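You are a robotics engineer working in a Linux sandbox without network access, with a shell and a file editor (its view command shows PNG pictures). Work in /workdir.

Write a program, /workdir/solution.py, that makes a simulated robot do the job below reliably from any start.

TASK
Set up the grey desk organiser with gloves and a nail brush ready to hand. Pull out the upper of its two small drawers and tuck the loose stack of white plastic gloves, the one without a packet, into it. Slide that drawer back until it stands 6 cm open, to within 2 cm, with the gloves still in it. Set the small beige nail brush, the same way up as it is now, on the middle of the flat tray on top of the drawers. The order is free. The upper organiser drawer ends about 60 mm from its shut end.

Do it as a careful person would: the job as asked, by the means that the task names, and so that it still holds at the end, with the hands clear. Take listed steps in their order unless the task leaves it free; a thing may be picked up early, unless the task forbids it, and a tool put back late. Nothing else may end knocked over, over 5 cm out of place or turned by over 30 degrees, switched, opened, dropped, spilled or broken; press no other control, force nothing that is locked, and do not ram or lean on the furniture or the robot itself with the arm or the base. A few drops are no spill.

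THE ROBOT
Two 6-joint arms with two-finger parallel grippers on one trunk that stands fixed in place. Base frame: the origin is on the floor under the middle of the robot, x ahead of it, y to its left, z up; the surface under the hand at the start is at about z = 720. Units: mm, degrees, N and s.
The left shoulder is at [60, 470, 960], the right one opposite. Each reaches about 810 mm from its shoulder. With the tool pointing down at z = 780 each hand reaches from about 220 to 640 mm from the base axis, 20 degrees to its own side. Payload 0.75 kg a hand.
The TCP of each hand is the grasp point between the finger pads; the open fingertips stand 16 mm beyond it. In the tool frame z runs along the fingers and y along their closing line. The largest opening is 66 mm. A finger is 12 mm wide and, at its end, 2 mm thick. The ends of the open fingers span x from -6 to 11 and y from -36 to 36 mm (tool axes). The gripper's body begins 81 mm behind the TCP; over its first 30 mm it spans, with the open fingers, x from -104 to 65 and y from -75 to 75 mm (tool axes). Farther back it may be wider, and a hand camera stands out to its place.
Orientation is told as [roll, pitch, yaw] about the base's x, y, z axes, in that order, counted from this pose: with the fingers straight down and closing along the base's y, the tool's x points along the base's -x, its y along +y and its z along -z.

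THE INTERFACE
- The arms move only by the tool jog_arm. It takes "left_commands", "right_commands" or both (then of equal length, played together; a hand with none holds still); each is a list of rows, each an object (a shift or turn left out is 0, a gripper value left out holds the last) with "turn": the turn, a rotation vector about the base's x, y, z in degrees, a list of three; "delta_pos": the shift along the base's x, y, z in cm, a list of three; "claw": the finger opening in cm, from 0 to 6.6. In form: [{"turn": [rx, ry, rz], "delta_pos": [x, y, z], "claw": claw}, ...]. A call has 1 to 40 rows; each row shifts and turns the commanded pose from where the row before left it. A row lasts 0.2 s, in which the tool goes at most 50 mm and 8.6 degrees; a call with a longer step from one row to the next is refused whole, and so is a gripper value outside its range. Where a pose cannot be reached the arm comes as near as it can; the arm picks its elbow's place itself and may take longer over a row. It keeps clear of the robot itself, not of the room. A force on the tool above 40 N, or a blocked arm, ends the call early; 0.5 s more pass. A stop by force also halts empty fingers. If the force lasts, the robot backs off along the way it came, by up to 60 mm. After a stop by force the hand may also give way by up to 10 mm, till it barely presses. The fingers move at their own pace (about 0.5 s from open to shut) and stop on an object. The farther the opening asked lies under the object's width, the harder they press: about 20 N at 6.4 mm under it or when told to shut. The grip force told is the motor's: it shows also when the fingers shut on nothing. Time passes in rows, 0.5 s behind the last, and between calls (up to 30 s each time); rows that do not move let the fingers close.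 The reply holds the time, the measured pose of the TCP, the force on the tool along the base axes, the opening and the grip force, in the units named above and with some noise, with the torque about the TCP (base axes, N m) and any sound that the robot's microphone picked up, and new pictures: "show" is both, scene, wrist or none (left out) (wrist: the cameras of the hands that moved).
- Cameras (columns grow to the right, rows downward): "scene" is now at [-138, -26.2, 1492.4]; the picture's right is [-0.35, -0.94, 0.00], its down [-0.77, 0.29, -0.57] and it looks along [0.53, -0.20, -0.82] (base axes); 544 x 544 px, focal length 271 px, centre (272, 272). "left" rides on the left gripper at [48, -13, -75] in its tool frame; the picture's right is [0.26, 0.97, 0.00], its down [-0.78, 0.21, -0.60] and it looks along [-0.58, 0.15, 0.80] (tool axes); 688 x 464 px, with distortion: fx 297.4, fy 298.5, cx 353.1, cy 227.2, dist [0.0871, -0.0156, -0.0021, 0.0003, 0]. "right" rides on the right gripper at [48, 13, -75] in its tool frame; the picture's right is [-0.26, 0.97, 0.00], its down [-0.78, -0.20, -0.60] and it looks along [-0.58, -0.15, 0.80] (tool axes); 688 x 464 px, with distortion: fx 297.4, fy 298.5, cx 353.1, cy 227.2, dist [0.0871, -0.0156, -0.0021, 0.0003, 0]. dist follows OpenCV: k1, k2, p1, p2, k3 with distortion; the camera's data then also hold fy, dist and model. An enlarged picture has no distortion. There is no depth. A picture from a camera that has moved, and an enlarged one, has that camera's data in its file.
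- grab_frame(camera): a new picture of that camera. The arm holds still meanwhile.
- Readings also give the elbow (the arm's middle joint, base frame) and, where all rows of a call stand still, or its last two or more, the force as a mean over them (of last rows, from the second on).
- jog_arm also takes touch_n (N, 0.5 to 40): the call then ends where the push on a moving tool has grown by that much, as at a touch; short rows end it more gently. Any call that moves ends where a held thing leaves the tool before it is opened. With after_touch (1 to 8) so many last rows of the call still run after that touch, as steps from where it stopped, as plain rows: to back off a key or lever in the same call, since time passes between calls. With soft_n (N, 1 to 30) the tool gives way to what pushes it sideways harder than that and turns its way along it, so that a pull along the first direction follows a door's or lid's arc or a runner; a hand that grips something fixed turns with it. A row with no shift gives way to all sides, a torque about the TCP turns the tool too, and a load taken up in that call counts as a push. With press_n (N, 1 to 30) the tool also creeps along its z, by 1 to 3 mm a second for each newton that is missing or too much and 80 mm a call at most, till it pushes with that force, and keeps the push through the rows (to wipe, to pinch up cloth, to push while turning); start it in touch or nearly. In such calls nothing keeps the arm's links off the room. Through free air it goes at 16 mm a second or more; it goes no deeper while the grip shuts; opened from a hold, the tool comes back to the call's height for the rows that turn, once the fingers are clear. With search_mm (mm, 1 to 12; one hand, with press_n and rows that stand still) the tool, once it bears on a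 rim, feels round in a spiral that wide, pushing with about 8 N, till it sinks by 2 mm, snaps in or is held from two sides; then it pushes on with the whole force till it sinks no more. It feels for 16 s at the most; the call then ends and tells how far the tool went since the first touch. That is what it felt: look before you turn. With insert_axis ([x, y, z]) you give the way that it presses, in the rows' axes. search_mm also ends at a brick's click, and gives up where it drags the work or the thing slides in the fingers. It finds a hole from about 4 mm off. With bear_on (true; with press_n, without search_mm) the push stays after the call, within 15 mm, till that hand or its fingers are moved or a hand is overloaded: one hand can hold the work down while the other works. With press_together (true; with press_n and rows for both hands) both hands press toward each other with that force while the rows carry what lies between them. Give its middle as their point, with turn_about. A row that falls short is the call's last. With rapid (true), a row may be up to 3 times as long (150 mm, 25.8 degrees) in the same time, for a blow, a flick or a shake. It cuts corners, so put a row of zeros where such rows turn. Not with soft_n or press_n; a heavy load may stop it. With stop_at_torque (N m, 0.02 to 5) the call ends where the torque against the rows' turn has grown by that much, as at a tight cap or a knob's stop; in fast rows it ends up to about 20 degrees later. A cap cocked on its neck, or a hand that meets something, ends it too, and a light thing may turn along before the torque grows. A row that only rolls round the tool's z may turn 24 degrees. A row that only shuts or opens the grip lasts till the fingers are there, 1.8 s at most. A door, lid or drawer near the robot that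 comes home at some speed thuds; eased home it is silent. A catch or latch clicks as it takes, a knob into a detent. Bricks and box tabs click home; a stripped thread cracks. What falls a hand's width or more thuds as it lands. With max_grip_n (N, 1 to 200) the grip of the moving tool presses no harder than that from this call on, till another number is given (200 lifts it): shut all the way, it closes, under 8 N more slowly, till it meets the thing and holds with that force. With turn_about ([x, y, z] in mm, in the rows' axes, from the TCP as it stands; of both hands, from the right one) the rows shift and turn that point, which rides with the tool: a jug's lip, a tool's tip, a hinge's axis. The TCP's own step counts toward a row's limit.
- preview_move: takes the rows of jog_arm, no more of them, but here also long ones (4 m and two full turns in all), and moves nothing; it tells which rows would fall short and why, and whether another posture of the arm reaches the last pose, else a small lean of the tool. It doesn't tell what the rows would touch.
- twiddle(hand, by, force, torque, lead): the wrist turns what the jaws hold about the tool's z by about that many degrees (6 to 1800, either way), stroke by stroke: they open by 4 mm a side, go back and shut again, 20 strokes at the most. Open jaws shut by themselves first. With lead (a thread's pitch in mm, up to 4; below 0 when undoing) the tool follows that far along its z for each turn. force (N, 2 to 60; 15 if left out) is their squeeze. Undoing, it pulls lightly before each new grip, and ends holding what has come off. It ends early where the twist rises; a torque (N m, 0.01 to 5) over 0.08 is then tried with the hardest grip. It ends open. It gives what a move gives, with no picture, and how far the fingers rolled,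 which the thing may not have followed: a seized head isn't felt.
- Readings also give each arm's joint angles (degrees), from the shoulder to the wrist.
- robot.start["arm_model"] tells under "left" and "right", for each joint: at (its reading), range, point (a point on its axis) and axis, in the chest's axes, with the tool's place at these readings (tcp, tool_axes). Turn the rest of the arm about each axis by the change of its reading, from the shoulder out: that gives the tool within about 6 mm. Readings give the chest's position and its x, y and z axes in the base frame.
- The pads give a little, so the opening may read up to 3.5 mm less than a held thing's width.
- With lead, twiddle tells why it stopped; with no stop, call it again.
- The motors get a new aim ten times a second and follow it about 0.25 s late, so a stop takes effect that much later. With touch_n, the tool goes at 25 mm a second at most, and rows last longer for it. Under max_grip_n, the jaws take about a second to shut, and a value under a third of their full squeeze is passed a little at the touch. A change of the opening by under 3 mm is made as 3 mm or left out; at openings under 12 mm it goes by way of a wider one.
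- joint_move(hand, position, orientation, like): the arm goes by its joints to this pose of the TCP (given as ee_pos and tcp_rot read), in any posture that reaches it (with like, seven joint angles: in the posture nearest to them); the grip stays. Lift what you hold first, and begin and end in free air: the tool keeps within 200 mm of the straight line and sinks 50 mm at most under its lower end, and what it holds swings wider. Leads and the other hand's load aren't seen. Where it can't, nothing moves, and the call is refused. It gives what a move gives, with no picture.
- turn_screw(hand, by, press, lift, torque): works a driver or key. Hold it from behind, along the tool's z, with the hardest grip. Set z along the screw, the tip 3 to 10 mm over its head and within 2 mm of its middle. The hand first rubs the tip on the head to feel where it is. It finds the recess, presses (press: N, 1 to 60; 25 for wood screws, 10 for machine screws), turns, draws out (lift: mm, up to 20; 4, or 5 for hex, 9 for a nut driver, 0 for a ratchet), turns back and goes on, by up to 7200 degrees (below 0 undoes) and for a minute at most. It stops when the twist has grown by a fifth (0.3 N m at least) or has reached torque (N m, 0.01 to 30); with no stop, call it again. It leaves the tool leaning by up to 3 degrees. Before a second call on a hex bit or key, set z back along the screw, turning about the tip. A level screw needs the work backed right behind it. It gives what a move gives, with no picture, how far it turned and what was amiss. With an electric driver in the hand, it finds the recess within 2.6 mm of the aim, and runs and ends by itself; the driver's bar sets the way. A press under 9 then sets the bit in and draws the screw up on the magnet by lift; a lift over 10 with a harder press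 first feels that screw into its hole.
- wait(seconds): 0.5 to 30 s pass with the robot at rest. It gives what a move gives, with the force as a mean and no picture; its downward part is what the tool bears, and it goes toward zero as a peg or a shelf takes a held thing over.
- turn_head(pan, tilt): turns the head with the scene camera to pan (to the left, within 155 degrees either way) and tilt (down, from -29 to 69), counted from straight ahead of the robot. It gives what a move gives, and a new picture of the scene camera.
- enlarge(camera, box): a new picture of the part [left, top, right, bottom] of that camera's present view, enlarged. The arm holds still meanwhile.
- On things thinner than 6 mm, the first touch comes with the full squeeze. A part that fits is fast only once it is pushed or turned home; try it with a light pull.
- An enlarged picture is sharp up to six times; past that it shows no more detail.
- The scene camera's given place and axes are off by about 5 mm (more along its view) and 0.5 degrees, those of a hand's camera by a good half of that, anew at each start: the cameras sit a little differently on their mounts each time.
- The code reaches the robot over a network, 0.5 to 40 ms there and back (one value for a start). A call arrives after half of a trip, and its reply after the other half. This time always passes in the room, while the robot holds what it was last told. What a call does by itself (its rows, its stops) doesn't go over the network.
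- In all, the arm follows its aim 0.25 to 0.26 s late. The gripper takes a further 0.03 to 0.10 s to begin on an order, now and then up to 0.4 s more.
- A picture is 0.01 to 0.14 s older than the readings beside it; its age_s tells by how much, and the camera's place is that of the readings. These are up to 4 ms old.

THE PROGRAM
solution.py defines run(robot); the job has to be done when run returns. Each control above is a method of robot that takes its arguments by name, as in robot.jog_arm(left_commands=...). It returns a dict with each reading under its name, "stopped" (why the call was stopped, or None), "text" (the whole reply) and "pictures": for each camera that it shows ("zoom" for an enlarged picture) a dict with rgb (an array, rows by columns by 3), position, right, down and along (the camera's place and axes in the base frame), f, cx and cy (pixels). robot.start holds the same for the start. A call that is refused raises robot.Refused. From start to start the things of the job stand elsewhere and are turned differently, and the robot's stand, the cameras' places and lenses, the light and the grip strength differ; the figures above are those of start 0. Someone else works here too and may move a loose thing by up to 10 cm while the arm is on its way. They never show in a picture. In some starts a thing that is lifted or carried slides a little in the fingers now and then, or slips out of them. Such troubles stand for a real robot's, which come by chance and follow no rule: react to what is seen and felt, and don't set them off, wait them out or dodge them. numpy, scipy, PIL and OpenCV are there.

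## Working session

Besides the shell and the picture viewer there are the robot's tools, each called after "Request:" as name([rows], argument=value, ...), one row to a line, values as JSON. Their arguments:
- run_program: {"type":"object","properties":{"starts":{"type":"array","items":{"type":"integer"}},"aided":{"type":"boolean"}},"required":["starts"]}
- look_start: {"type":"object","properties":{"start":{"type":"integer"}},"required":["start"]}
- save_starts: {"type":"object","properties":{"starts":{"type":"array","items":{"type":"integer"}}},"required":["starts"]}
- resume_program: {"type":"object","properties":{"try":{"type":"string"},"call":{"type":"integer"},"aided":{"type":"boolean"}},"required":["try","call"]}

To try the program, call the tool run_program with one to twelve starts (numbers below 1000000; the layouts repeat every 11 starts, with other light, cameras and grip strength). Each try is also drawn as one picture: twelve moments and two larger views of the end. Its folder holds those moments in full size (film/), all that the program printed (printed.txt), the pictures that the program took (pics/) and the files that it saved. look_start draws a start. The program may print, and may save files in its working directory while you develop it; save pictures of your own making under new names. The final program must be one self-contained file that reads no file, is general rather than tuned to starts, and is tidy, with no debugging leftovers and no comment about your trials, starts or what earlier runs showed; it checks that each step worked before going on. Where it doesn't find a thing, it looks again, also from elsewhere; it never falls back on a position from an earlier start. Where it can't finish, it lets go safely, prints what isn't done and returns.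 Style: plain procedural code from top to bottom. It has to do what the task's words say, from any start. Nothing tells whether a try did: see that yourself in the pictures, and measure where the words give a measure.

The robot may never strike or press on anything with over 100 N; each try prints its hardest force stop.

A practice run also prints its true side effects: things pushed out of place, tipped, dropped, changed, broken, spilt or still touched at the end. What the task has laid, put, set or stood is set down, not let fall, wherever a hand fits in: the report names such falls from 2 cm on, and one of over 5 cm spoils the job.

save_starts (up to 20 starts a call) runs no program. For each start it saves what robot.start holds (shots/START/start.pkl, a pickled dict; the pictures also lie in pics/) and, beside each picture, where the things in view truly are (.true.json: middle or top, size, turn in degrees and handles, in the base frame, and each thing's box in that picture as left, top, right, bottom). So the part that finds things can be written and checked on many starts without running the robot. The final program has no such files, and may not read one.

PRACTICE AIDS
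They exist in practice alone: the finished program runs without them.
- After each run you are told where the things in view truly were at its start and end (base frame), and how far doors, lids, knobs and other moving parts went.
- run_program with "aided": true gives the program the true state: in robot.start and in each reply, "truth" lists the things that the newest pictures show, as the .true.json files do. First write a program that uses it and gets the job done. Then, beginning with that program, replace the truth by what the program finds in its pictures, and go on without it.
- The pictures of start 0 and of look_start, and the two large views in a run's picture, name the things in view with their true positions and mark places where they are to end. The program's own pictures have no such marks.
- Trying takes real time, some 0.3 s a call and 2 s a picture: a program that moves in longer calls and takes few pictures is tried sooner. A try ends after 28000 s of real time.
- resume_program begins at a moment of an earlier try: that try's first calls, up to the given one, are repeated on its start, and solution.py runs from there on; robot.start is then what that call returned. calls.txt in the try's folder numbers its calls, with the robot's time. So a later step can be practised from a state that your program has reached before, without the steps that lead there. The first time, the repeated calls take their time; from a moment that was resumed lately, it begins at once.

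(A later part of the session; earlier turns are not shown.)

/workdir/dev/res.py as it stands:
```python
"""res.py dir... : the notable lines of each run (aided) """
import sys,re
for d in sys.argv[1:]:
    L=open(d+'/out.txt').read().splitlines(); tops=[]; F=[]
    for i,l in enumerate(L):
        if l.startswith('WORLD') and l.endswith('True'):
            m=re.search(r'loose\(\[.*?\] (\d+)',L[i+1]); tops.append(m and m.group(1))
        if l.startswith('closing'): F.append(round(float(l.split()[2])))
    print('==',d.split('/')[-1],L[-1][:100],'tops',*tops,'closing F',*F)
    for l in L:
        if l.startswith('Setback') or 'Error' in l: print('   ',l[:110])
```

```bash
cd /workdir && python dev/res.py runs/055_* ; python dev/pinchstats.py runs/055_* ; grep -v "^ *$" runs/055_start1109/out.txt | cut -c1-220 | head -150
```

```text
== 055_start1100 Done. tops 818 818 closing F 12
    Setback: the left arm was stopped: stopped in row 8 (left hand): the held thing left the tool; the commanded p
    Setback: the right hand found nothing to bear on
== 055_start1101 Done. tops 809 809 closing F 8 8
== 055_start1102 Done. tops 812 812 closing F 11
== 055_start1103 Done. tops 815 814 closing F 10
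== 055_start1104 Done. tops 813 813 closing F 11
== 055_start1105 Done. tops 814 814 closing F 13
== 055_start1106 Done. tops 823 814 819 819 closing F 3 4 12
== 055_start1107 Done. tops 820 820 closing F 10 9
== 055_start1108 Done. tops 819 819 closing F 10
== 055_start1109 Done. tops 824 824 824 830 838 815 815 closing F 12 10
    Setback: the fingers caught only the gloves' upper half
    Setback: no arm can get at the gloves
== 055_start1110 Done. tops 819 819 closing F 8
055_start1100 right [-0.21,0.,-0.98] [-0.,-1.,0.] F[12] w 10.90 top 755 | w 10.40 hang 81 END top 818 low 782
055_start1101 left [0.2,-0.04,-0.98] [0.21,0.98,0.] F[8] w 7.10 top 756 | w 7.10 hang 66 END top 809 low 782
055_start1102 right [0.,0.,-1.] [0.01,-1.,0.] F[11] w 7.40 top 747 | w 7.40 hang 70 END top 812 low 782
055_start1103 right [-0.21,-0.01,-0.98] [-0.03,1.,0.] F[10] w 7.50 top 753 | w 7.50 hang 86 END top 815 low 782
055_start1104 right [-0.21,-0.,-0.98] [-0.01,1.,0.] F[11] w 8.00 top 748 | w 7.80 hang 86 END top 813 low 782
055_start1105 right [0.,0.,-1.] [-0.04,1.,0.] F[13] w 5.20 top 746 | w 5.20 hang 88 END top 814 low 782
055_start1106 right [-0.16,0.13,-0.98] [-0.61,-0.79,0.] F[12] w 8.00 top 752 | w 7.60 hang 69 END top 823 low 782
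055_start1107 left [0.4,-0.06,-0.91] [0.14,0.99,0.] F[9] w 7.00 top 757 | w 6.70 hang 62 END top 820 low 782
055_start1108 right [-0.21,-0.,-0.98] [0.02,-1.,0.] F[10] w 7.40 top 766 | w 6.70 hang 73 END top 819 low 782
055_start1109 right [0.4,-0.07,-0.91] [0.18,0.98,0.] F[12] w 3.10 top 739 Setback: the fingers caught only the gloves' upper half END top 746 low 722
055_start1109 right [0.,0.,-1.] [0.14,-0.99,0.] F[10] w 5.50 top 764 | w 5.40 hang 151 END top 824 low 724
055_start1110 right [0.,0.,-1.] [-0.01,1.,0.] F[8] w 8.20 top 747 | w 8.20 hang 84 END top 819 low 782
WORLD [462.7,40.2,720.] -0.07 op 5.00 brush ([-188.1,201.7,0.] 174.53 0 0.97) gloves ([297.,-293.5,723.] 17288.53 -88.48) False
    t 17.2 upper(0.00) nail ([269,247,737] 175.00 0) loose([279,-293,723] 726.00 [222,-226,722,219,-359,723,359,-349,723,339,-218,722])
fit 1 0.80 [-0.54,-0.7,0.93] [-6.4,2.2,3.7]
calibrated left [0.23] [0.1,-0.1,-0.1,2.3,-2.5,5.1] [0.2,1.7,0.4] [1.9,1.8,-0.3]
fit 2 0.76 [0.2,0.6,1.2] [-0.31,-0.25,0.33]
calibrated left [1.4,1.6] [0.2,-0.2,0.,2.3,-1.7,5.4] [5.8,-1.6,-4.5] [5.4,3.6,-7.7]
fit 3 0.81 [2.,1.1,-0.1] [0.15,0.03,-0.44]
calibrated left [0.3,0.39,0.4] [0.1,-0.2,-0.1,1.9,-2.3,5.4] [0.4,1.3,-0.5] [2.1,1.8,-0.3]
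fit 4 0.86 [0.37,-0.19,-0.98] [-0.23,-0.29,0.15]
calibrated left [0.29,0.38,0.27,0.36] [-0.,-0.2,-0.1,1.8,-2.5,5.4] [-0.47,0.88,-0.6] [2.3,1.9,0.]
fit 5 0.79 [1.2,0.6,0.6] [-0.03,0.12,0.01]
calibrated left [0.43,0.39,0.33,0.45,0.45] [0.,-0.2,-0.1,1.8,-2.5,5.5] [-0.1,1.2,-0.1] [2.4,2.,0.1]
brush plan 2.94 left [-22.,0.,25.] [0.59,0.,-0.81] {place:[554.7,40.1,826.] yaw:-12.07 cost:0.23}
brush from hand {place:[277.2,244.7,720.] yaw:175.20 roll:0 fit:0.98} {place:[274.9,242.1,720.] yaw:174.53 roll:0 fit:0.97}
brush from hand {place:[277.4,244.8,720.] yaw:-5.15 roll:0 fit:0.98} {place:[277.2,244.7,720.] yaw:175.20 roll:0 fit:0.98}
gripped tip [292.3,244.4,733.9] w 34.90 F [-10.7,6.3,6.9] q [33.,43.,99.,15.,74.,12.]
    T desk ([550,-44,776] -90.00) upper(0.00) nail ([269,248,737] 176.00 0) loose([279,-293,723] 726.00 [222,-226,722,219,-359,723,359,-349,723,339,-218,722])
in hand [-2.4,4.1,1.5,1.5] 0.96
level way 32
organiser share 63 1.02
organiser share 243 0.99
in hand [-2.2,4.8,-3.7,1.2] 0.98
press 2.34 1.00
press 1.22 1.30
press 0.44 1.10
press 0.33 2.70
press 0.24 2.80
press 0.13 2.50
press -0.06 2.70
press -0.85 4.70
press -1.96 3.60
press -3.37 3.10
press -4.70 3.80
press -5.28 4.30
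pressed -5.40 6.20
down tip [544.2,40.4,840.7] w 34.90 F [3.9,-3.6,9.8] q [49.,47.,66.,-34.,44.,-130.]
    T desk ([550,-44,776] -90.00) upper(0.00) nail ([553,42,843] -13.00 0) loose([279,-293,723] 726.00 [222,-226,722,219,-359,723,359,-349,723,339,-218,722])
WORLD [464.3,40.5,720.] -0.55 op 3.00 brush ([93.3,-2.7,106.] 167.73 0 0.93) gloves ([297.,-293.5,723.] 17280.38 -88.53) False
    t 92.8 upper(0.00) nail ([553,42,843] -13.00 0) loose([279,-293,723] 726.00 [222,-226,722,219,-359,723,359,-349,723,339,-218,722])
lip plan 3.14 left [0.77,-0.64,-0.03]
fit 6 0.79 [2.3,0.7,2.8] [0.22,0.13,-0.49]
lip tip [457.,41.1,818.] w 1.90 F [-5.3,5.3,5.4] q [51.,50.,109.,10.,-66.,81.]
    T desk ([551,-44,776] -90.00) upper(-0.00) nail ([554,42,843] -13.00 0) loose([279,-293,723] 726.00 [222,-226,722,219,-359,723,359,-349,723,339,-218,722])
pulled tip [406.6,41.7,817.7] w 1.90 F [6.9,-8.5,-15.7] q [57.,49.,116.,17.,-71.,80.]
    T desk ([551,-44,776] -90.00) upper(50.50) nail ([554,42,843] -13.00 0) loose([279,-293,723] 726.00 [222,-226,722,219,-359,723,359,-349,723,339,-218,722])
WORLD [462.9,39.9,720.] -0.04 op 49.00 brush ([95.3,-1.6,106.] 168.06 0 0.94) gloves ([297.1,-293.5,723.] 17321.87 -88.50) False
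    t 128.2 upper(50.50) nail ([554,42,843] -13.00 0) loose([279,-293,723] 726.00 [222,-226,722,219,-359,723,359,-349,723,339,-218,722])
stroke plan 0.85 left [0.18,-0.1,-0.98] [0.95,0.27,0.15]
organiser share 103 1.00
organiser share 181 1.01
slid tip [338.,39.1,810.1] w 0.00 F [9.7,-17.1,-3.9] q [60.,34.,88.,-10.,51.,-105.]
    T desk ([551,-44,776] -90.00) upper(142.20) nail ([554,42,843] -13.00 0) loose([279,-293,723] 726.00 [222,-226,722,219,-359,723,359,-349,723,339,-218,722])
WORLD [462.7,39.7,720.] 0.14 op 143.00 brush ([95.4,-1.7,106.] 168.01 0 0.93) gloves ([297.,-293.5,723.] 17281.73 -88.55) False
    t 153.7 upper(144.00) nail ([553,42,843] -13.00 0) loose([279,-293,723] 726.00 [222,-226,722,219,-359,723,359,-349,723,339,-218,722])
fit 7 0.91 [4.7,-4.7,-1.1] [3.8,1.5,-2.2]
calibrated right [0.33] [-0.,-0.,-0.,1.4,-1.3,2.9] [1.4,-3.6,-0.6] [1.2,1.,2.2]
fit 8 0.90 [1.6,-1.8,-2.9] [-0.24,0.84,-0.07]
calibrated right [0.3,0.3] [-0.4,-0.,-0.,2.2,-1.8,2.2] [0.8,-4.5,-1.] [1.3,0.9,2.2]
fit 9 0.81 [-0.2,-0.15,0.69] [-0.17,0.18,0.19]
calibrated right [0.25,0.37,0.35] [-0.4,0.,0.,2.2,-1.9,2.2] [0.3,-4.2,-0.4] [1.3,1.,2.2]
fit 10 0.87 [-1.,2.5,0.5] [-0.68,-0.49,-0.55]
calibrated right [0.38,0.46,0.34,0.89] [-0.7,0.,0.,2.1,-1.9,2.1] [-1.5,-2.9,-0.7] [1.4,1.1,2.2]
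fit 11 0.89 [1.6,-1.,1.9] [0.25,0.19,0.03]
calibrated right [0.58,0.45,0.33,0.94,0.7] [-0.7,0.1,-0.,2.1,-2.,2.2] [-1.2,-3.5,-0.2] [1.4,1.1,2.1]
tuck plan 5.41 right [0.4,-0.07,-0.91] [0.18,0.98,0.] turn 10.69
gloves from hand ([315.6,-293.3,723.] 12189.56 -87.69) [297.,-293.5,723.]
gloves fill 47899 0.95 0.96
press 3.66 1.80
press 3.33 9.10
press 3.10 10.50
pressed 3.15 13.80
closing 3.10 11.60 3.02
pinched tip [322.,-313.3,726.] w 3.10 F [-4.5,-7.5,19.6] q [45.,23.,142.,-94.,22.,142.]
    T desk ([551,-44,776] -90.00) upper(144.00) nail ([553,42,843] -13.00 0) loose([281,-277,724] 739.00 [204,-227,722,243,-354,722,368,-302,731,313,-185,722])
Setback: the fingers caught only the gloves' upper half
level way 1
at drawer 0.00 [] None
WORLD [462.7,39.9,720.] 0.08 op 143.00 brush ([95.3,-3.3,106.] 166.98 0 0.93) gloves ([312.7,-336.4,723.] 15997.46 -82.10) False
    t 220.9 upper(144.00) nail ([553,42,843] -13.00 0) loose([301,-332,727] 746.00 [275,-275,722,235,-368,740,368,-335,734,389,-301,722])
tuck plan 5.84 right [0.,0.,-1.] [0.14,-0.99,0.] turn 7.82
gloves from hand ([302.8,-333.8,723.] 17335.47 -83.13) [312.7,-336.4,723.]
gloves fill 52752 0.84 0.91
press 3.76 3.40
pressed 3.18 11.40
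closing 5.50 10.30 3.07
pinched tip [302.4,-310.3,726.1] w 5.50 F [1.,-1.,17.2] q [35.,22.,135.,-2.,24.,-156.]
    T desk ([551,-44,776] -90.00) upper(144.00) nail ([553,42,843] -13.00 0) loose([301,-312,729] 764.00 [278,-249,722,233,-334,740,365,-314,739,389,-283,722])
level way 19
over tip [391.6,31.8,945.8] w 5.40 F [16.3,25.1,2.4] q [55.,39.,52.,7.,73.,-120.]
    T desk ([551,-44,776] -90.00) upper(144.00) nail ([553,42,843] -13.00 0) loose([379,21,896] 983.00 [326,-15,799,318,31,918,444,39,916,443,-11,795])
organiser share 71 0.84
organiser share 132 1.00
inside tip [390.7,27.8,796.2] w 5.40 F [13.,20.,-5.7] q [54.,47.,68.,10.,49.,-125.]
    T desk ([551,-45,776] -90.00) upper(144.50) nail ([554,41,843] -13.00 0) loose([381,9,792] 833.00 [330,-6,726,319,16,804,450,8,798,447,-7,729])
at drawer 0.55 [318,9] [-87.3,-52.5]
WORLD [460.4,31.9,720.] 2.63 op 144.00 brush ([96.4,-1.8,106.] 170.09 0 0.94) gloves ([649.,623.8,723.] 13615.44 None) False
    t 265.5 upper(145.00) nail ([552,38,843] -10.00 0) loose([380,2,786] 824.00 [327,-22,724,317,1,804,453,8,807,444,-23,724])
Setback: no arm can get at the gloves
at drawer 0.56 [366] [-89.1,-52.8]
WORLD [460.9,32.3,720.] 2.45 op 145.00 brush ([95.7,-3.5,106.] 169.22 0 0.94) gloves None True
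    t 273.1 upper(145.00) nail ([552,38,843] -10.00 0) loose([380,2,786] 824.00 [327,-22,724,317,1,804,453,8,807,444,-23,724])
stroke plan 0.55 left [0.11,-0.18,-0.98] [0.97,-0.2,0.15]
organiser share 85 0.98
organiser share 164 0.97
slid tip [371.5,38.5,783.1] w 0.00 F [10.4,-15.8,-5.9] q [54.,39.,86.,-1.,46.,-144.]
    T desk ([552,-49,776] -87.00) upper(145.00) nail ([553,37,843] -10.00 0) loose([381,15,792] 824.00 [326,-26,747,317,23,795,450,19,789,442,-13,746])
at drawer 0.62 [249] [-84.2,-51.9]
WORLD [460.1,30.6,720.] 3.05 op 144.00 brush ([96.9,-3.5,106.] 170.07 0 0.93) gloves None True
    t 298.9 upper(145.00) nail ([553,37,843] -10.00 0) loose([383,7,788] 824.00 [329,-23,734,318,6,796,455,10,798,446,-15,734])
stroke plan 0.65 left [0.11,-0.17,-0.98] [0.97,-0.19,0.15]
organiser share 88 0.94
organiser share 163 0.97
slid tip [376.9,34.7,785.] w 0.00 F [10.8,-16.3,1.1] q [54.,39.,83.,-1.,47.,-144.]
    T desk ([553,-49,776] -87.00) upper(143.30) nail ([554,37,843] -10.00 0) loose([383,21,796] 824.00 [327,-39,777,319,42,789,456,41,791,444,-29,770])
at drawer 0.57 [380] [-75.,-54.1]
WORLD [460.1,29.6,720.] 3.41 op 143.00 brush ([98.3,-1.7,106.] 170.67 0 0.94) gloves None True
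    t 324.8 upper(143.30) nail ([554,37,843] -10.00 0) loose([383,18,794] 824.00 [330,-34,771,318,26,791,456,26,790,447,-27,770])
stroke plan 0.85 left [0.11,-0.17,-0.98] [0.97,-0.19,0.15]
organiser share 95 0.92
organiser share 164 0.98
slid tip [385.2,34.3,783.2] w 0.00 F [11.7,-17.1,-6.2] q [53.,41.,81.,-1.,48.,-144.]
    T desk ([553,-50,776] -86.00) upper(143.50) nail ([554,36,843] -9.00 0) loose([380,30,797] 824.00 [320,-42,823,318,52,801,455,43,799,436,-44,808])
at drawer 0.63 [641] [-65.5,-60.3]
WORLD [459.8,28.2,720.] 3.82 op 143.00 brush ([98.9,-3.9,106.] 170.63 0 0.93) gloves None True
    t 350.7 upper(143.50) nail ([554,36,843] -9.00 0) loose([382,25,796] 830.00 [321,-37,830,318,47,795,457,43,792,437,-46,820])
stroke plan 1.16 left [0.12,-0.17,-0.98] [0.97,-0.18,0.15]
organiser share 103 0.90
organiser share 162 0.98
slid tip [395.,33.3,783.5] w 0.00 F [10.9,-17.1,-6.6] q [53.,42.,79.,-1.,49.,-145.]
    T desk ([553,-51,776] -86.00) upper(142.60) nail ([555,36,843] -9.00 0) loose([383,34,795] 832.00 [331,-22,829,318,52,804,455,57,804,448,-14,828])
at drawer 0.68 [] None
WORLD [460.1,27.2,720.] 3.94 op 142.00 brush ([99.6,-3.5,106.] 170.75 0 0.93) gloves None True
    t 376.6 upper(142.60) nail ([555,36,843] -9.00 0) loose([385,30,795] 838.00 [337,-22,837,317,48,796,455,56,799,453,-14,833])
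stroke plan 1.22 left [0.12,-0.17,-0.98] [0.97,-0.18,0.15]
organiser share 101 0.94
organiser share 161 0.98
slid tip [393.6,33.3,783.6] w 0.00 F [12.8,-17.6,-4.6] q [53.,42.,79.,-1.,50.,-144.]
    T desk ([553,-51,776] -86.00) upper(142.60) nail ([555,36,843] -9.00 0) loose([382,42,791] 815.00 [329,-22,792,318,47,799,453,58,803,444,-14,804])
at drawer 0.59 [] None
WORLD [459.9,27.1,720.] 4.08 op 143.00 brush ([99.9,-3.6,106.] 170.74 0 0.93) gloves None True
    t 402.1 upper(142.60) nail ([555,36,843] -9.00 0) loose([382,38,791] 815.00 [324,-22,795,318,45,799,454,58,803,439,-15,813])
stroke plan 0.44 left [0.01,-0.21,-0.98] [0.66,0.74,-0.15]
organiser share 71 0.98
organiser share 130 1.01
slid tip [382.9,21.6,808.3] w 0.00 F [-13.,16.1,3.] q [52.,42.,73.,6.,58.,-88.]
    T desk ([553,-51,776] -86.00) upper(63.90) nail ([555,36,843] -9.00 0) loose([461,44,791] 815.00 [403,-17,795,397,51,799,533,63,803,518,-9,813])
at drawer 0.62 [] None
WORLD [460.,27.2,720.] 3.98 op 63.00 brush ([99.8,-3.6,106.] 170.71 0 0.93) gloves None True
    t 430.0 upper(63.80) nail ([555,36,843] -9.00 0) loose([461,44,791] 815.00 [403,-17,795,397,51,799,533,63,803,518,-9,813])
Done.
```

```bash
cd /workdir && cat src/i_run.py src/c_find.py
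```

```text
# ---------------------------------------------------------------- the job

def survey(robot, arms, world):
    """Take the hands out of the way and see how things stand."""
    for arm in arms.values():
        leave(arm, world)
        park(arm, world)
    find_organiser(robot, world)
    world["brush"] = brush_from_head(robot, world, world["scene"])
    world["gloves"] = gloves_from_head(robot, world, world["scene"])
    if world["lifted"]:
        filled, stray = gloves_at_drawer(world)
        world["tucked"] = filled and not (world["gloves"] and world["gloves"]["area"] > 9000)
        world["strays"].insert(0, stray if world["tucked"] else None)
    else:
        world["empty"].append({key: world[key] for key in ("close", "box", "opening")})
    world["fresh"] = True
    debug_world(robot, world)


def brush_is_set(world):
    brush = world["brush"]
    return bool(brush) and brush["roll"] == 0 and np.linalg.norm(in_box(world["box"], brush["place"]) - TRAY_MIDDLE) < 10


def gloves_are_in(world):
    return world["tucked"] and (last_stray(world) is None or world["draws"] >= 6)


def drawer_is_set(world):
    return abs(world["opening"] - GOAL_OPENING) < 8


def set_drawer(robot, arms, world):
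    move_drawer(arms, world, GOAL_OPENING)


def work(robot, arms, world, is_done, step, tries):
    """Look, and take the next step, till this part of the job is seen to be done."""
    for left in range(tries, -1, -1):
        try:
            if not world["fresh"]:
                survey(robot, arms, world)
            if is_done(world) or not left:
                return
            world["fresh"] = False
            step(robot, arms, world)
        except (Setback, robot.Refused, ValueError, IndexError, cv2.error) as setback:
            print("Setback:", setback)
            for arm in arms.values():
                if arm["goal"] is not None and arm["goal"] is not PARK:
                    arm["failed"].append(arm["goal"])


def run(robot):
    arms = {hand: new_arm(robot, hand) for hand in HANDS}
    world = dict(fresh=False, scene=dict(pan=0), box=None, opening=0., missed_lips=0, brush=None,
                 gloves=None, thin_pinches=0, empty=[], lifted=False, tucked=False, strays=[], draws=0)
    parts = ((brush_is_set, move_brush, 7, "the brush is not on the middle of the tray"),
             (gloves_are_in, move_gloves, 14, "the gloves are not in the upper drawer"),
             (drawer_is_set, set_drawer, 5, "the upper drawer does not stand 6 cm open"))
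    for _ in range(2):
        for is_done, step, tries, _ in parts:
            work(robot, arms, world, is_done, step, tries)
    undone = [fault for is_done, _, _, fault in parts if not (world["fresh"] and is_done(world))]
    if world["tucked"] and world["strays"][0] is not None:
        undone.append("a part of the gloves hangs out of the drawer")
    print("Not done: " + "; ".join(undone) + "." if undone else "Done.")


def new_box(x, y, yaw):
    return dict(origin=np.array([x, y, TABLE]), axes=rot_z(yaw))


def camera_in(box, view):
    return box["axes"].T @ view["R"], box["axes"].T @ (view["C"] - box["origin"])


def placement_scores(view, edges, placements, sigma):
    """How well the organiser's edges match at each of these placements (x, y, yaw) on the table."""
    points, directions, contrast = edges
    turns = from_vector(placements[:, 2:] * UP)
    R = turns.transpose(0, 2, 1) @ view["R"]
    C = (view["C"] - np.c_[placements[:, :2], np.full(len(turns), TABLE)])[:, None] @ turns
    return edge_score(view, sigma, project(view["K"], R, C, points), edge_normals(view["K"], R, C, points, directions), contrast[None])


def organiser_guesses(view, opening):
    """The likeliest placements of the organiser in an overview, its drawers facing more or less toward the camera."""
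    model, found = organiser_model(opening), []
    grid = np.stack(np.meshgrid(np.arange(260., 760., 13), np.arange(-760., 760., 13)), -1).reshape(-1, 2)
    ahead = bearing((grid - view["C"][:2]).T)
    sample = on_level(view, view["K"][:2, 2], TABLE)
    for turn in np.arange(-81., 82., 6):
        box = new_box(*sample[:2], bearing(sample - view["C"]) + turn)
        points, directions, contrast = visible_edges(view, *camera_in(box, view), model, 6)
        strong = np.abs(contrast) > .5
        placements = np.c_[grid, ahead + turn]
        found.append(np.c_[placements, placement_scores(view, (points[strong], directions[strong], contrast[strong]), placements, 2.)])
    found = np.vstack(found)
    guesses = []
    for guess in found[np.argsort(-found[:, 3])[:3000], :3]:
        if len(guesses) < 5 and all(np.linalg.norm((guess - other) / [45, 45, 20]) > 1 for other in guesses):
            guesses.append(guess)
    return [new_box(*guess) for guess in guesses]


def on_drawer(points):
    return (points[:, 0] < 3) & (np.abs(points[:, 1]) < 50) & (points[:, 2] > 55) & (points[:, 2] < 103)


def settle_organiser(view, box, opening):
    """Shift and turn the organiser on the table till it fits an enlarged view. Returns it with its score."""
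    model, random = organiser_model(opening), np.random.default_rng(0)
    best = np.array([[*box["origin"][:2], bearing(box["axes"][:, 0])]])
    for sigma, spread in ((6., 14.), (6., 7.), (4., 4.), (2.5, 2.), (2., 1.), (1.5, .5)):
        edges = visible_edges(view, *camera_in(new_box(*best[0]), view), model, 10)
        edges = [part[~on_drawer(edges[0])] for part in edges]
        if len(edges[0]) < 30:
            return box, 0.
        tried = np.vstack([best, best[random.integers(len(best), size=500)] + random.normal(size=(500, 3)) * spread * [1, 1, .4]])
        scores = placement_scores(view, edges, tried, sigma)
        best = tried[np.argsort(-scores)[:12]]
    return new_box(*best[0]), scores.max()


def drawer_opening(view, R, C):
    """How far the upper drawer stands open, seen from the camera R, C in the organiser's frame: by light and shade, then by edges."""
    region = np.zeros(view["grey"].shape, np.uint8)
    fill_in_front(region, dict(view, R=R, C=C), np.array([(u, v, w) for u in (-155, 10) for v in (-60, 60) for w in (0, 113)]))
    pixels = np.argwhere((region > 0) & ~view["hidden"])[:, ::-1].astype(float)
    if len(pixels) < 300:
        raise Setback("the drawer is not in view")
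    pixels = pixels[np.random.default_rng(0).choice(len(pixels), 2500)]
    D, seen = unit(rays(view["K"], R, pixels)), np.sqrt(look_up(cv2.GaussianBlur(view["grey"], (0, 0), 1), pixels))

    def shading(opening):
        return np.corrcoef(np.nan_to_num(shade(organiser_model(opening), C, D)), seen)[0, 1]

    def edges(opening, sigma):
        points, directions, contrast = visible_edges(view, R, C, organiser_model(opening), 6)
        front = on_drawer(points) & (points[:, 0] < 4 - opening)
        if front.sum() < 5:
            return 0.
        points, directions, contrast = points[front], directions[front], contrast[front]
        return edge_score(view, sigma, project(view["K"], R, C, points), edge_normals(view["K"], R, C, points, directions), contrast)

    rough = max(np.arange(0., 148., 3), key=lambda opening: shading(opening) + edges(opening, 2.) / 3)
    return max(np.arange(max(rough - 4, 0), rough + 4.1), key=lambda opening: edges(opening, 1.3))


def organiser_mask(view, box, opening, margin):
    mask = np.zeros(view["grey"].shape, np.uint8)
    for us, vs, ws in (((0, 184), (-231, 55), (0, 113)), ((-opening - LIP_DEPTH, 0), (-48.5, 48.5), (50, 102))):
        grown = [(low - margin, high + margin) for low, high in (us, vs, ws)]
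        corners = np.array([at(box, u, v, w) for u in grown[0] for v in grown[1] for w in grown[2]])
        fill_in_front(mask, view, corners)
    return mask > 0


def fill_in_front(mask, view, corners):
    """Fill the outline of the part of a convex body that lies in front of the camera."""
    t = np.linspace(0, 1, 25)[:, None, None, None]
    points = (corners[:, None] * t + corners[None] * (1 - t)).reshape(-1, 3)
    points = points[(points - view["C"]) @ view["R"][:, 2] > 20]
    if len(points) > 2:
        fill_hull(mask, pixels_of(view, points))


def plate_mask(view, margin=15):
    """Where the robot's mounting plate hides the table."""
    mask = np.zeros(view["grey"].shape, np.uint8)
    fill_in_front(mask, view, np.array([(x, y, z) for x in (-200, PLATE_EDGE + margin) for y in (-700, 700) for z in (PLATE_TOP - 15, PLATE_TOP + 5)]))
    return mask > 0


# ---------------------------------------------------------------- the brush and the gloves

BRUSH_SIZE, BRUSH_WOOD = np.array([95., 36., 34.]), 19.


def tints(view):
    """Per pixel: how much redder than green and than blue it is, against the picture's general cast."""
    logs = np.log(cv2.GaussianBlur(view["rgb"].astype(np.float32), (0, 0), .8) + 8)
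    lit = ~view["hidden"] & (view["grey"] > 25)
    pairs = np.stack([logs[..., 0] - logs[..., 1], logs[..., 0] - logs[..., 2]])
    plain = lit & (pairs[1] < .35)
    return pairs - (np.median(pairs[:, plain], axis=1)[:, None, None] if plain.any() else 0)


def wood_patches(view):
    """Masks of the patches that have the colour of the brush's wood."""
    over_green, over_blue = tints(view)
    count, labels, stats, _ = cv2.connectedComponentsWithStats(((over_green > .15) & (over_blue > .38) & ~view["hidden"]).astype(np.uint8))
    return [labels == k for k in sorted(range(1, count), key=lambda k: -stats[k, 4])[:6] if stats[k, 4] >= 15]


def brush_outline():
    """Points round the brush's wooden back, from the middle of its bristles' ends."""
    angles, points = np.radians(np.arange(0, 91, 22.5)), []
    for inset, z in ((3.5, 0), (1, -1.2), (0, -4), (0, 3 - BRUSH_WOOD), (2, -BRUSH_WOOD)):
        quarter = BRUSH_SIZE[:2] / 2 - 10 + (10 - inset) * np.c_[np.cos(angles), np.sin(angles)]
        points += [np.c_[quarter * signs, np.full(len(angles), BRUSH_SIZE[2] + z)] for signs in ((1, 1), (1, -1), (-1, 1), (-1, -1))]
    return np.vstack(points)


def fit_brush(view, wood, pose_of, starts, scale):
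    """Fit the brush's outline to a wood mask. pose_of(x) gives the brush's place and axes. Returns x and the overlap."""
    border = cv2.dilate(view["hidden"].astype(np.uint8), np.ones((5, 5), np.uint8)) > 0
    border[:2] = border[-2:] = border[:, :2] = border[:, -2:] = True
    rim = np.argwhere(wood & (cv2.erode(wood.astype(np.uint8), cv2.getStructuringElement(cv2.MORPH_CROSS, (3, 3))) == 0) & ~border)[:, ::-1]
    if len(rim) < 8:
        return starts[0], 0.
    rim, outline, angles = rim[::max(1, len(rim) // 200)], brush_outline(), np.radians(np.arange(0, 360, 3))
    normals = np.array([np.cos(angles), np.sin(angles)])

    def silhouette(x):
        place, axes = pose_of(x)
        return pixels_of(view, place + outline @ axes.T)

    def residual(x, start):
        return np.r_[(rim @ normals - (silhouette(x) @ normals).max(0)).max(1) + .5, (x - start) / scale]

    results = []
    for start in starts:
        x = least_squares(residual, start, args=(start,), loss="soft_l1", max_nfev=40).x
        drawn = drawn_hull(view, silhouette(x))
        results.append((x, (drawn & wood).sum() / max((drawn | wood).sum(), 1)))
    return max(results, key=lambda result: result[1])


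def brush_frame(spot, yaw, roll):
    """The place and axes of a brush with its wood over this spot: on its bristles (roll 0), its side (90) or its back (180)."""
    axes, to_wood = rot_z(yaw) @ rot_x(roll), BRUSH_SIZE[2] - BRUSH_WOOD / 2
    return spot + {0: to_wood, 90: BRUSH_SIZE[1] / 2, 180: BRUSH_WOOD / 2}[roll] * UP - to_wood * axes[:, 2], axes


def bristle_evidence(view, wood, place, axes):
    """How much more speckled the picture is where this brush would show bristles than where it would show bare wood."""
    block = place + np.array([(x, y, z) for x in (-39, 39) for y in (-12, 12) for z in (0, BRUSH_SIZE[2] - BRUSH_WOOD)]) @ axes.T
    bristles, back = drawn_hull(view, pixels_of(view, block)), drawn_hull(view, pixels_of(view, place + brush_outline() @ axes.T))
    if (view["C"] - place) @ axes[:, 2] > BRUSH_SIZE[2] - BRUSH_WOOD:
        bristles &= ~back
    width = 1 + 2 * int(np.ceil(1.5 * view["K"][0, 0] / np.linalg.norm(view["C"] - place)))
    blue = np.log(cv2.GaussianBlur(view["rgb"][..., 2].astype(np.float32), (0, 0), .7) + 8)
    specks = cv2.morphologyEx(blue, cv2.MORPH_TOPHAT, np.ones((width + 2, width + 2), np.uint8)) > .18
    specks = cv2.morphologyEx(specks.astype(np.uint8), cv2.MORPH_CLOSE, np.ones((2 * width + 1, 2 * width + 1), np.uint8)) > 0
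    bare = cv2.erode((wood & ~bristles).astype(np.uint8), np.ones((width, width), np.uint8)) > 0
    debug_specks(specks, bristles, bare)
    return ((specks & bristles).sum() - .3 * bristles.sum() - (specks & bare).sum()) / wood.sum()


def see_brush(view, level):
    """The brush as it lies on this level: its place, yaw, roll and how well it fits; None if not in view."""
    found = []
    for patch in wood_patches(view):
        wood = drawn_hull(view, np.argwhere(patch)[:, ::-1])
        spots = on_level(view, np.argwhere(wood)[:, ::-1], level + BRUSH_SIZE[2] - 10)[:, :2]
        middle, size, angle = cv2.minAreaRect(spots.astype(np.float32))
        if not (25 < max(size) < 260 and min(size) > 12):
            continue
        starts = [np.r_[middle + shift * rot_z(yaw)[:2, 0], yaw] for yaw in (angle, angle + 90) for shift in (-15, 15)]
        for roll in (0, 90, 180):
            x, overlap = fit_brush(view, wood, lambda x: brush_frame(np.r_[x[:2], level], x[2], roll), starts, np.array([40., 40., 60.]))
            for yaw in (x[2], x[2] + 180)[:1 + (roll == 90)] if overlap > .6 else ():
                place, axes = brush_frame(np.r_[x[:2], level], yaw, roll)
                evidence = bristle_evidence(view, wood, place, axes)
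                debug_roll(roll, yaw, x, overlap, evidence)
                if evidence > (.01 if roll else -.2):
                    found.append(dict(place=np.r_[(place + BRUSH_SIZE[2] / 2 * axes[:, 2])[:2], level], yaw=yaw, roll=roll, fit=overlap + evidence))
    return max(found, key=lambda brush: brush["fit"], default=None)


def table_grey(view, usable):
    """How bright the bare, dark table is in this view."""
    rows, columns = np.nonzero(usable[::4, ::4])
    spots = on_level(view, 4 * np.c_[columns, rows], TABLE)
    near = (spots[:, 0] > 100) & (spots[:, 0] < 600) & (np.abs(spots[:, 1]) < 650)
    return np.percentile(view["grey"][4 * rows[near], 4 * columns[near]], 30) if near.sum() > 50 else np.inf


def toward_fold(view, usable, middle):
    """The bearing from the glove's fingertips to its fold, by the slits between its fingers; None if they don't show."""
    steps = np.arange(-100., 101.)
    grid = np.stack([*np.meshgrid(steps, steps), np.full((len(steps),) * 2, 2.)], -1)
    pixels = pixels_of(view, middle + grid)
    inside = cv2.erode((look_up(usable.astype(np.float32), pixels) > .99).astype(np.uint8), np.ones((11, 11), np.uint8)) > 0
    top = cv2.GaussianBlur(np.log(look_up(view["grey"], pixels) + 8), (0, 0), 1)
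    slits = np.maximum(cv2.morphologyEx(top, cv2.MORPH_BLACKHAT, np.ones((9, 9), np.uint8)) - .04, 0)
    slope = (cv2.Sobel(slits, cv2.CV_32F, 1, 0) + 1j * cv2.Sobel(slits, cv2.CV_32F, 0, 1))[inside]
    across = (slope * slope).sum()
    if inside.sum() < 1500 or not slits[inside].any() or abs(across) <= .35 * (np.abs(slope) ** 2).sum():
        return None
    along = rot_z(np.angle(across, deg=True) / 2 + 90)[:, 0]
    spots = grid[inside] @ along
    return bearing(along * np.sign(spots.mean() - np.average(spots, weights=slits[inside])))


def white_sheets(view, usable, table, threshold):
    """The sharp-edged, plain white patches on the table that are brighter than the threshold. The packet is larger, and printed."""
    grey = cv2.GaussianBlur(view["grey"], (0, 0), .8)
    over_green, over_blue = tints(view)
    white = usable & (grey > threshold) & (over_blue < .2)
    count, labels, stats, _ = cv2.connectedComponentsWithStats(white.astype(np.uint8))
    for k in np.flatnonzero(stats[1:, 4] >= 30) + 1:
        patch = labels == k
        if np.median(grey[patch]) < 2.2 * table or np.median(over_blue[patch]) > .135:
            continue
        contour = max(cv2.findContours(patch.astype(np.uint8), cv2.RETR_EXTERNAL, cv2.CHAIN_APPROX_NONE)[0], key=len)[:, 0]
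        outline = cv2.convexHull(on_level(view, contour, TABLE + 3)[:, :2].astype(np.float32))[:, 0]
        moments, (_, size, angle) = cv2.moments(outline), cv2.minAreaRect(outline)
        if not (2000 < moments["m00"] < 36000 and max(size) < 290 and min(size) > 35):
            continue
        middle = np.array([moments["m10"] / moments["m00"], moments["m01"] / moments["m00"], TABLE + 3])
        inside = np.zeros(grey.shape, np.uint8)
        fill_hull(inside, contour)
        inside = (inside > 0) & usable
        blueness = (over_green - over_blue)[inside]
        plain = np.mean(blueness > np.percentile(blueness, 30) + .09) < .03
        outward = unit(contour - contour.mean(0) + 1e-6)
        free = look_up(usable.astype(np.float32), contour + 6 * outward) > .99
        edged = np.mean(free & (look_up(grey, contour - 4 * outward) > 1.45 * look_up(grey, contour + 6 * outward)))
        debug_sheet(middle, moments["m00"], plain, edged, white[inside].mean(), np.median(grey[patch]) / table, np.median(over_blue[patch]), threshold)
        if plain and edged > .35 and white[inside].mean() > .6 and 80 < middle[0] < 720 and abs(middle[1]) < 640:
            yield dict(place=middle, outline=outline, area=moments["m00"], yaw=angle + 90 * (size[1] > size[0]),
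                       fold=toward_fold(view, inside, middle), unfolded=max(size) > 185, threshold=threshold, filled=white[inside].mean())


def see_gloves(view, covered):
    """The loose gloves on the table, outside the mask covered; None if not in view."""
    usable = ~view["hidden"] & ~covered
    table = table_grey(view, usable)
    for times in (1.75, 1.4, 2.2):
        gloves = max(white_sheets(view, usable, table, times * table + 10), key=lambda sheet: sheet["area"], default=None)
        if gloves:
            return gloves
```

```bash
cd /workdir && cat src/e_look.py src/g_drawer.py
```

```text
# ---------------------------------------------------------------- looking round

PANS = (0, -40, 40)
SIGHTINGS = 5
ORGANISER_MIDDLE = (40, -70, 50)


def overview(robot, pan):
    view = make_view(robot.turn_head(pan=pan, tilt=50)["pictures"]["scene"])
    view.update(hidden=plate_mask(view), pan=pan)
    return view


def zoom(robot, scene, point, half):
    """An enlarged part of the scene camera's view, half mm to each side of a point."""
    size = np.array(scene["grey"].shape[::-1])
    half = min(half * scene["K"][0, 0] / ((point - scene["C"]) @ scene["R"][:, 2]), size.min() / 2 - 2)
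    middle = np.clip(pixels_of(scene, point), half + 1, size - half - 1)
    view = make_view(robot.enlarge(camera="scene", box=[int(c) for c in (*(middle - half), *(middle + half))])["pictures"]["zoom"])
    view["hidden"] = plate_mask(view)
    return view


def without_brush(view):
    """The view with the brush marked as hiding what lies behind it."""
    wood = np.any([view["hidden"] & False] + wood_patches(view), axis=0)
    return dict(view, hidden=view["hidden"] | (cv2.dilate(wood.astype(np.uint8), np.ones((7, 7), np.uint8)) > 0))


def organiser_near(robot, world, scene, guess):
    """Take the organiser's place and opening into the world, if it stands near the guess."""
    close = zoom(robot, scene, at(guess, *ORGANISER_MIDDLE), 270)
    clear = without_brush(close)
    box, score = settle_organiser(clear, guess, world["opening"])
    if score < .35:
        return False
    opening = drawer_opening(clear, *camera_in(box, close))
    if abs(opening - world["opening"]) > 15:
        box, score = settle_organiser(clear, box, opening)
        opening = drawer_opening(clear, *camera_in(box, close))
    if score < .5:
        return False
    world.update(box=box, opening=opening, scene=scene, close=close)
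    return True


def find_organiser(robot, world):
    for pan in sorted(PANS, key=lambda pan: pan != world["scene"]["pan"]):
        scene = overview(robot, pan)
        if world["box"] and organiser_near(robot, world, scene, world["box"]):
            return
        if any(organiser_near(robot, world, scene, guess) for guess in organiser_guesses(scene, world["opening"])):
            return
    raise Setback("the organiser is not in sight")


def in_box(box, point):
    return box["axes"].T @ (point - box["origin"])


def brush_in(view, world):
    """The brush, on the organiser's tray or on the table."""
    brush = see_brush(view, TABLE + TRAY_MIDDLE[2])
    if brush and (np.abs(in_box(world["box"], brush["place"]) - TRAY_MIDDLE)[:2] < [92, 55]).all():
        return brush
    return see_brush(view, TABLE)


def brush_from_head(robot, world, scene):
    for wood in wood_patches(scene)[:3]:
        spot = on_level(scene, np.argwhere(wood).mean(0)[::-1], TABLE + 30)
        if np.linalg.norm(spot[:2]) < 1000:
            close = zoom(robot, scene, spot, 130)
            brush = brush_in(dict(close, hidden=plate_mask(close, 38)), world)
            if brush:
                return brush


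def gloves_in(view, world, margin=15):
    return see_gloves(view, plate_mask(view) | organiser_mask(view, world["box"], world["opening"], margin))


def gloves_from_head(robot, world, scene):
    gloves = gloves_in(scene, world)
    return gloves and gloves_in(zoom(robot, scene, gloves["place"], 190), world)


def search(robot, arms, world, from_head, from_hand):
    """Look for a thing that the head didn't see: to the sides, then with the hands along the mounting plate."""
    try:
        for pan in PANS:
            found = from_head(robot, world, overview(robot, pan)) if pan != world["scene"]["pan"] else None
            if found:
                return found
    finally:
        world["scene"] = overview(robot, world["scene"]["pan"])
    for arm in sorted(arms.values(), key=lambda arm: np.linalg.norm(SHOULDER[arm["hand"]] - world["box"]["origin"])):
        learn_arm(arms, arm, world)
        for y in -SIDE[arm["hand"]] * np.array([430, 150]):
            postures = view_postures(arm, world, np.array([PLATE_EDGE + 40, y, TABLE]), 180, (280, 340))
            if postures:
                travel(arm, world, min(postures, key=lambda choice: choice[0] + abs(wrap(bearing(gaze_of(arm, choice[1])) - 180)) / 20)[1])
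                found = from_hand(hand_view(arm), world)
                if found and found["place"][0] < PLATE_EDGE + 100 and abs(found["place"][1] - y) < 200 and abs(found["place"][1]) < PLATE_HALF:
                    return found
                arm["failed"].append(arm["goal"])


def gaze_of(arm, q):
    return true_pose(arm, q)[1] @ arm["lens_axes"][:, 2]


def bare_spots(world, radius, but=None):
    """Places on the table with nothing on it within the radius, but for the thing with this outline."""
    scene = world["scene"]
    taken = (scene["grey"] > 1.75 * table_grey(scene, ~scene["hidden"]) + 10).astype(np.uint8)
    if but is not None:
        own = np.zeros_like(taken)
        fill_hull(own, pixels_of(scene, np.c_[but, np.full(len(but), TABLE)]))
        taken[cv2.dilate(own, np.ones((9, 9), np.uint8)) > 0] = 0
    angles = np.radians(np.arange(0, 360, 10))
    disc = np.vstack([r * np.c_[np.cos(angles), np.sin(angles), 0 * angles] for r in np.linspace(0, radius, 10)])
    spots = [np.array([x, y, TABLE]) for x in range(300, 480, 30) for y in range(-500, 501, 40)]
    return [spot for spot in spots if not look_up(taken, pixels_of(scene, spot + disc)).any()]


def changes_since(earlier, world, grid):
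    """Where, over a grid (u, v) at the height of the drawer's rim, the organiser looks brighter and darker than at an earlier survey."""
    view, then, box = world["close"], earlier["close"], earlier["box"]
    R, C = camera_in(world["box"], view)
    at_rim = np.c_[grid.reshape(-1, 2), np.full(grid.size // 2, DRAWER_RIM)]
    D = unit(at_rim - C)
    distance = cast(organiser_model(world["opening"]), C, D)[0]
    points = C + D * np.where(np.isinf(distance), -C[2] / D[:, 2], distance)[:, None]
    points[(points[:, 0] < -.1) & (points[:, 2] > 55), 0] += world["opening"] - earlier["opening"]
    now = look_up(cv2.GaussianBlur(view["grey"], (0, 0), 1), project(view["K"], R, C, at_rim))
    before, pixels = cv2.GaussianBlur(then["grey"], (0, 0), 1), pixels_of(then, box["origin"] + points @ box["axes"].T)
    brightest, darkest = (look_up(spread(before, np.ones((5, 5), np.uint8)), pixels) for spread in (cv2.dilate, cv2.erode))
    return np.reshape([(now > 1.1 * brightest + 6) & (darkest > 0), now < .9 * darkest - 3], (2, *grid.shape[:2]))


def gloves_at_drawer(world):
    """Compare the organiser with its pictures from when the drawer was empty.

    Returns whether the drawer holds something, and the place (u, v) of a part that hangs out of it, or None."""
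    opening, widest = world["opening"], max(world["empty"], key=lambda earlier: earlier["opening"])
    grid = np.stack(np.meshgrid(np.arange(-opening - 90, 110, 2.), np.arange(-130, 130, 2.)), -1)
    beyond = np.maximum(np.maximum(grid[..., 0], -opening - grid[..., 0]), np.abs(grid[..., 1]) - DRAWER_HALF)
    brighter, darker = changes_since(widest, world, grid)
    share = (brighter | darker)[beyond < -3].mean() if opening > 20 else 1.
    alike = min(world["empty"], key=lambda earlier: abs(earlier["opening"] - opening))
    out = brighter & changes_since(alike, world, grid)[0] & (beyond > 3)
    count, labels, stats, _ = cv2.connectedComponentsWithStats(cv2.morphologyEx(out.astype(np.uint8), cv2.MORPH_OPEN, np.ones((3, 3), np.uint8)))
    near = [k for k in range(1, count) if stats[k, 4] > 25 and beyond[labels == k].min() < 45]
    stray = grid[labels == max(near, key=lambda k: stats[k, 4])].mean(0) if near else None
    debug("at drawer", share, stats[1:, 4], stray)
    return share > .12, stray


def park(arm, world):
    if np.abs(arm["q"] - PARK).max() > 4:
        travel(arm, world, PARK)


def prepared(arms, world, choose):
    """The plan (cost, arm, ...) that choose() makes once its arm is calibrated."""
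    while True:
        choice = choose()
        known = bool(choice[1]["sightings"])
        learn_arm(arms, choice[1], world)
        if known:
            return choice


def learn_arm(arms, arm, world):
    """Make this arm ready to work: the other one parked, and its readings calibrated on views of the organiser."""
    for other in arms.values():
        if other is not arm:
            park(other, world)
    if arm["sightings"]:
        return
    box, tried = world["box"], []
    postures = view_postures(arm, world, at(box, 40, -50, 70), bearing(box["axes"][:, 0]), (280, 360, 440, 520))
    grip(arm, OPEN)
    try:
        while postures and len(tried) < 10:
            postures.sort(key=lambda choice: choice[0] + np.abs(choice[1] - arm["q"]).max() / 100
                          - 4 * min([1] + [np.linalg.norm(np.clip(choice[1] - q, -45, 45)) / 75 for q in tried]))
            tried.append(postures.pop(0)[1])
            travel(arm, world, tried[-1])
            view = hand_view(arm)
            fit = fit_organiser(without_brush(view), box, world["opening"], *((5., 18.) if len(arm["sightings"]) > 1 else (8., 25.)))
            debug_fit(view, fit, world, box)
            if fit["score"] > .55:
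                arm["sightings"].append((view, fit, box))
                misfits = calibrate(arm)
                debug("calibrated", arm["hand"], misfits, arm["offsets"], arm["shift"], arm["lens"] - nominal_lens_place(arm["hand"]))
                if len(misfits) >= SIGHTINGS:
                    if misfits.max() < 4:
                        return
                    del arm["sightings"][misfits.argmax()]
        raise Setback("the %s hand's views of the organiser don't agree" % arm["hand"])
    except Exception:
        forget_calibration(arm)
        raise


def organiser_from_hand(arm, world):
    """The organiser as it lies from this hand, right here."""
    view = without_brush(hand_view(arm))
    fit = fit_organiser(view, world["box"], world["opening"], 2.5, 8.)
    debug_fit(view, fit, world, world["box"])
    if fit["score"] < .45:
        raise Setback("the organiser is not where it was")
    axes = view["R"] @ fit["R"].T
    return dict(origin=view["C"] - axes @ fit["C"], axes=axes)


def hidden_by_arms(view, arms):
    mask = np.zeros(view["grey"].shape, np.uint8)
    for arm in arms.values():
        balls = arm_balls(arm["hand"], arm["q"] + arm["offsets"], arm["width"])[:, :4] + [*arm["shift"], 18]
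        upper_arm = [(*(balls[0, :3] + t * (SHOULDER[arm["hand"]] - balls[0, :3])), 60) for t in (.25, .5, .75)]
        load = [(*(true_pose(arm)[0] - 40 * UP), 80)] if arm["load"] else []
        for *centre, radius in (*balls, *upper_arm, *load):
            depth = (centre - view["C"]) @ view["R"][:, 2]
            if depth > 100:
                cv2.circle(mask, pixels_of(view, centre).astype(int).tolist(), int(radius * view["K"][0, 0] / depth), 1, -1)
    return mask > 0


def check_organiser(arms, arm, world):
    """Make sure, past the arm, that the organiser's edges are still where the last survey saw them."""
    box, then = world["box"], world["close"]
    now = without_brush(zoom(arm["robot"], world["scene"], at(box, *ORGANISER_MIDDLE), 270))
    now["hidden"] |= hidden_by_arms(now, arms)
    edges = visible_edges(now, *camera_in(box, now), organiser_model(world["opening"]), 8)
    placement = np.array([[*box["origin"][:2], bearing(box["axes"][:, 0])]])
    for axis in (0, 1):
        these = [part[np.abs(edges[1][:, axis]) > .9] for part in edges]
        if len(these[0]) > 15:
            share = placement_scores(now, these, placement, 2.)[0] / max(placement_scores(then, these, placement, 2.)[0], .1)
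            debug("organiser share", len(these[0]), share)
            if share < .6:
                raise Setback("the organiser has been moved")


# ---------------------------------------------------------------- moving the drawer

WIDE_OPEN, GOAL_OPENING, FIRST_PULL = 141., 60., 50.


def tip_at(box, u, v, w, R, touching=True):
    """The pose with the fingertips at a place in the organiser's frame, and the axes R in that frame."""
    return at(box, u, v, w) - box["axes"] @ R @ FINGERTIP, box["axes"] @ R, touching


def lip_poses(box, opening, R, deeper):
    """In front of the drawer's lip, on it, pulled out, and clear of it again."""
    u = -opening - 5 * abs(R[0, 0]) + deeper
    return [tip_at(box, u + back, 0, LIP_HEIGHT, R) for back in (-50, 0, -FIRST_PULL, -FIRST_PULL - 22)]


def plan_lip(arms, world):
    room, choices = work_room(world), []
    for arm in arms.values():
        for heading in range(-40, 41, 10):
            for lean in (76, 82, 88):
                for roll in (90, -90):
                    R = tool_axes(heading, lean, roll)
                    poses = lip_poses(world["box"], world["opening"], R, 0)
                    cost, q = plan(arm, room, [raised(poses[0], 45)] + poses, 16)
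                    askance = abs(bearing(R @ arm["lens_axes"][:, 2]))
                    choices.append((cost + (heading / 25) ** 2 + ((88 - lean) / 7) ** 2 + (askance / 35) ** 2 + unfamiliar(arm), arm, q, R))
    return cheapest(choices, "pinch the drawer's lip")


def pull_by_lip(arms, world):
    """Pinch the thin lip at the drawer's top and draw it out far enough for the fingers to get in behind its front."""
    cost, arm, q, R = prepared(arms, world, lambda: plan_lip(arms, world))
    debug("lip plan", cost, arm["hand"], R[:, 2])
    poses = lip_poses(world["box"], world["opening"], R, 0)
    grip(arm, OPEN)
    travel(arm, world, q)
    reach(arm, *poses[0][:2], within=3)
    box = organiser_from_hand(arm, world)
    grip(arm, 16)
    poses = lip_poses(box, world["opening"], R, world["missed_lips"])
    world["missed_lips"] += 1
    arm["way_out"] = (16, *poses[0][:2])
    reach(arm, poses[1][0] - 16 * box["axes"][:, 0], poses[1][1], 10, within=1)
    glide(arm, poses[1][0] - 2 * box["axes"][:, 0], poses[1][1], 3)
    grip(arm, 7)
    glide(arm, poses[1][0] + box["axes"][:, 0], poses[1][1], 1)
    grip(arm, 0)
    debug_truth(arm, "lip")
    if arm["width"] < .7:
        raise Setback("the fingers missed the drawer's lip")
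    arm["way_out"] = (16, *poses[3][:2])
    glide(arm, *poses[2][:2], 5)
    debug_truth(arm, "pulled")
    leave(arm, world)
    world["opening"] += FIRST_PULL
    glide(arm, *raised(poses[3], 50)[:2])


def unfamiliar(arm):
    return 0. if arm["sightings"] else 1.


def finger_reach(R, way, height):
    """How far the shut fingers stand out from their tips along the level direction way, up to this height above the tips."""
    edges = np.array([(x * (5 + t * 6), y * (2 + t * 11), -29 * t) for t in np.linspace(0, 2, 29) for x in (1, -1) for y in (1, -1)]) @ R.T
    return (edges[edges[:, 2] < height, :2] @ way).max()


def slide_poses(box, opening, goal, R):
    """Shut fingers over the drawer's front, beside it, at the goal and clear again: inside to pull, outside to push."""
    way = np.sign(opening - goal)
    stand_off = finger_reach(R, [way, 0], 13) + (LIP_DEPTH if way > 0 else 2)
    start, end = -opening - way * (stand_off + 12), -goal - way * stand_off
    return [tip_at(box, u, 0, w, R) for u, w in ((start, 150), (start, 88), (end, 88), (end - way * 6, 88), (end - way * 6, 150))]


def plan_stroke(arms, world, poses_for):
    room, choices = obstacles(dict(world, opening=0.)), []
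    for arm in arms.values():
        for lean in (0, 12, 24):
            for heading in range(-90, 91, 30) if lean else [0]:
                for roll in range(0, 360, 45):
                    poses = poses_for(tool_axes(heading, lean, roll))
                    cost, q = plan(arm, room, poses, 0)
                    choices.append((cost + (lean / 18) ** 2 + unfamiliar(arm), arm, q, poses))
    return cheapest(choices, "reach the drawer")


def stroke(arms, world, poses_for):
    """Dip the shut fingers at the drawer, draw them along and lift them, through the five poses for some tool axes."""
    cost, arm, q, (over, beside, end, clear, above) = prepared(arms, world, lambda: plan_stroke(arms, world, poses_for))
    debug("stroke plan", cost, arm["hand"], over[1][:, 2], over[1][:, 0])
    grip(arm, 0)
    travel(arm, world, q)
    reach(arm, *over[:2], within=3)
    check_organiser(arms, arm, world)
    arm["way_out"] = (0, *over[:2])
    reach(arm, *beside[:2], 10, within=2, tries=2)
    arm["way_out"] = (0, *above[:2])
    glide(arm, *end[:2], 5)
    debug_truth(arm, "slid")
    glide(arm, *clear[:2], 5)
    leave(arm, world)


def move_drawer(arms, world, goal):
    """The next step in bringing the drawer to this opening."""
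    box, opening = world["box"], world["opening"]
    if opening < 32:
        pull_by_lip(arms, world)
    else:
        world["opening"] = max(opening, goal)
        stroke(arms, world, lambda R: slide_poses(box, opening, goal, R))
```

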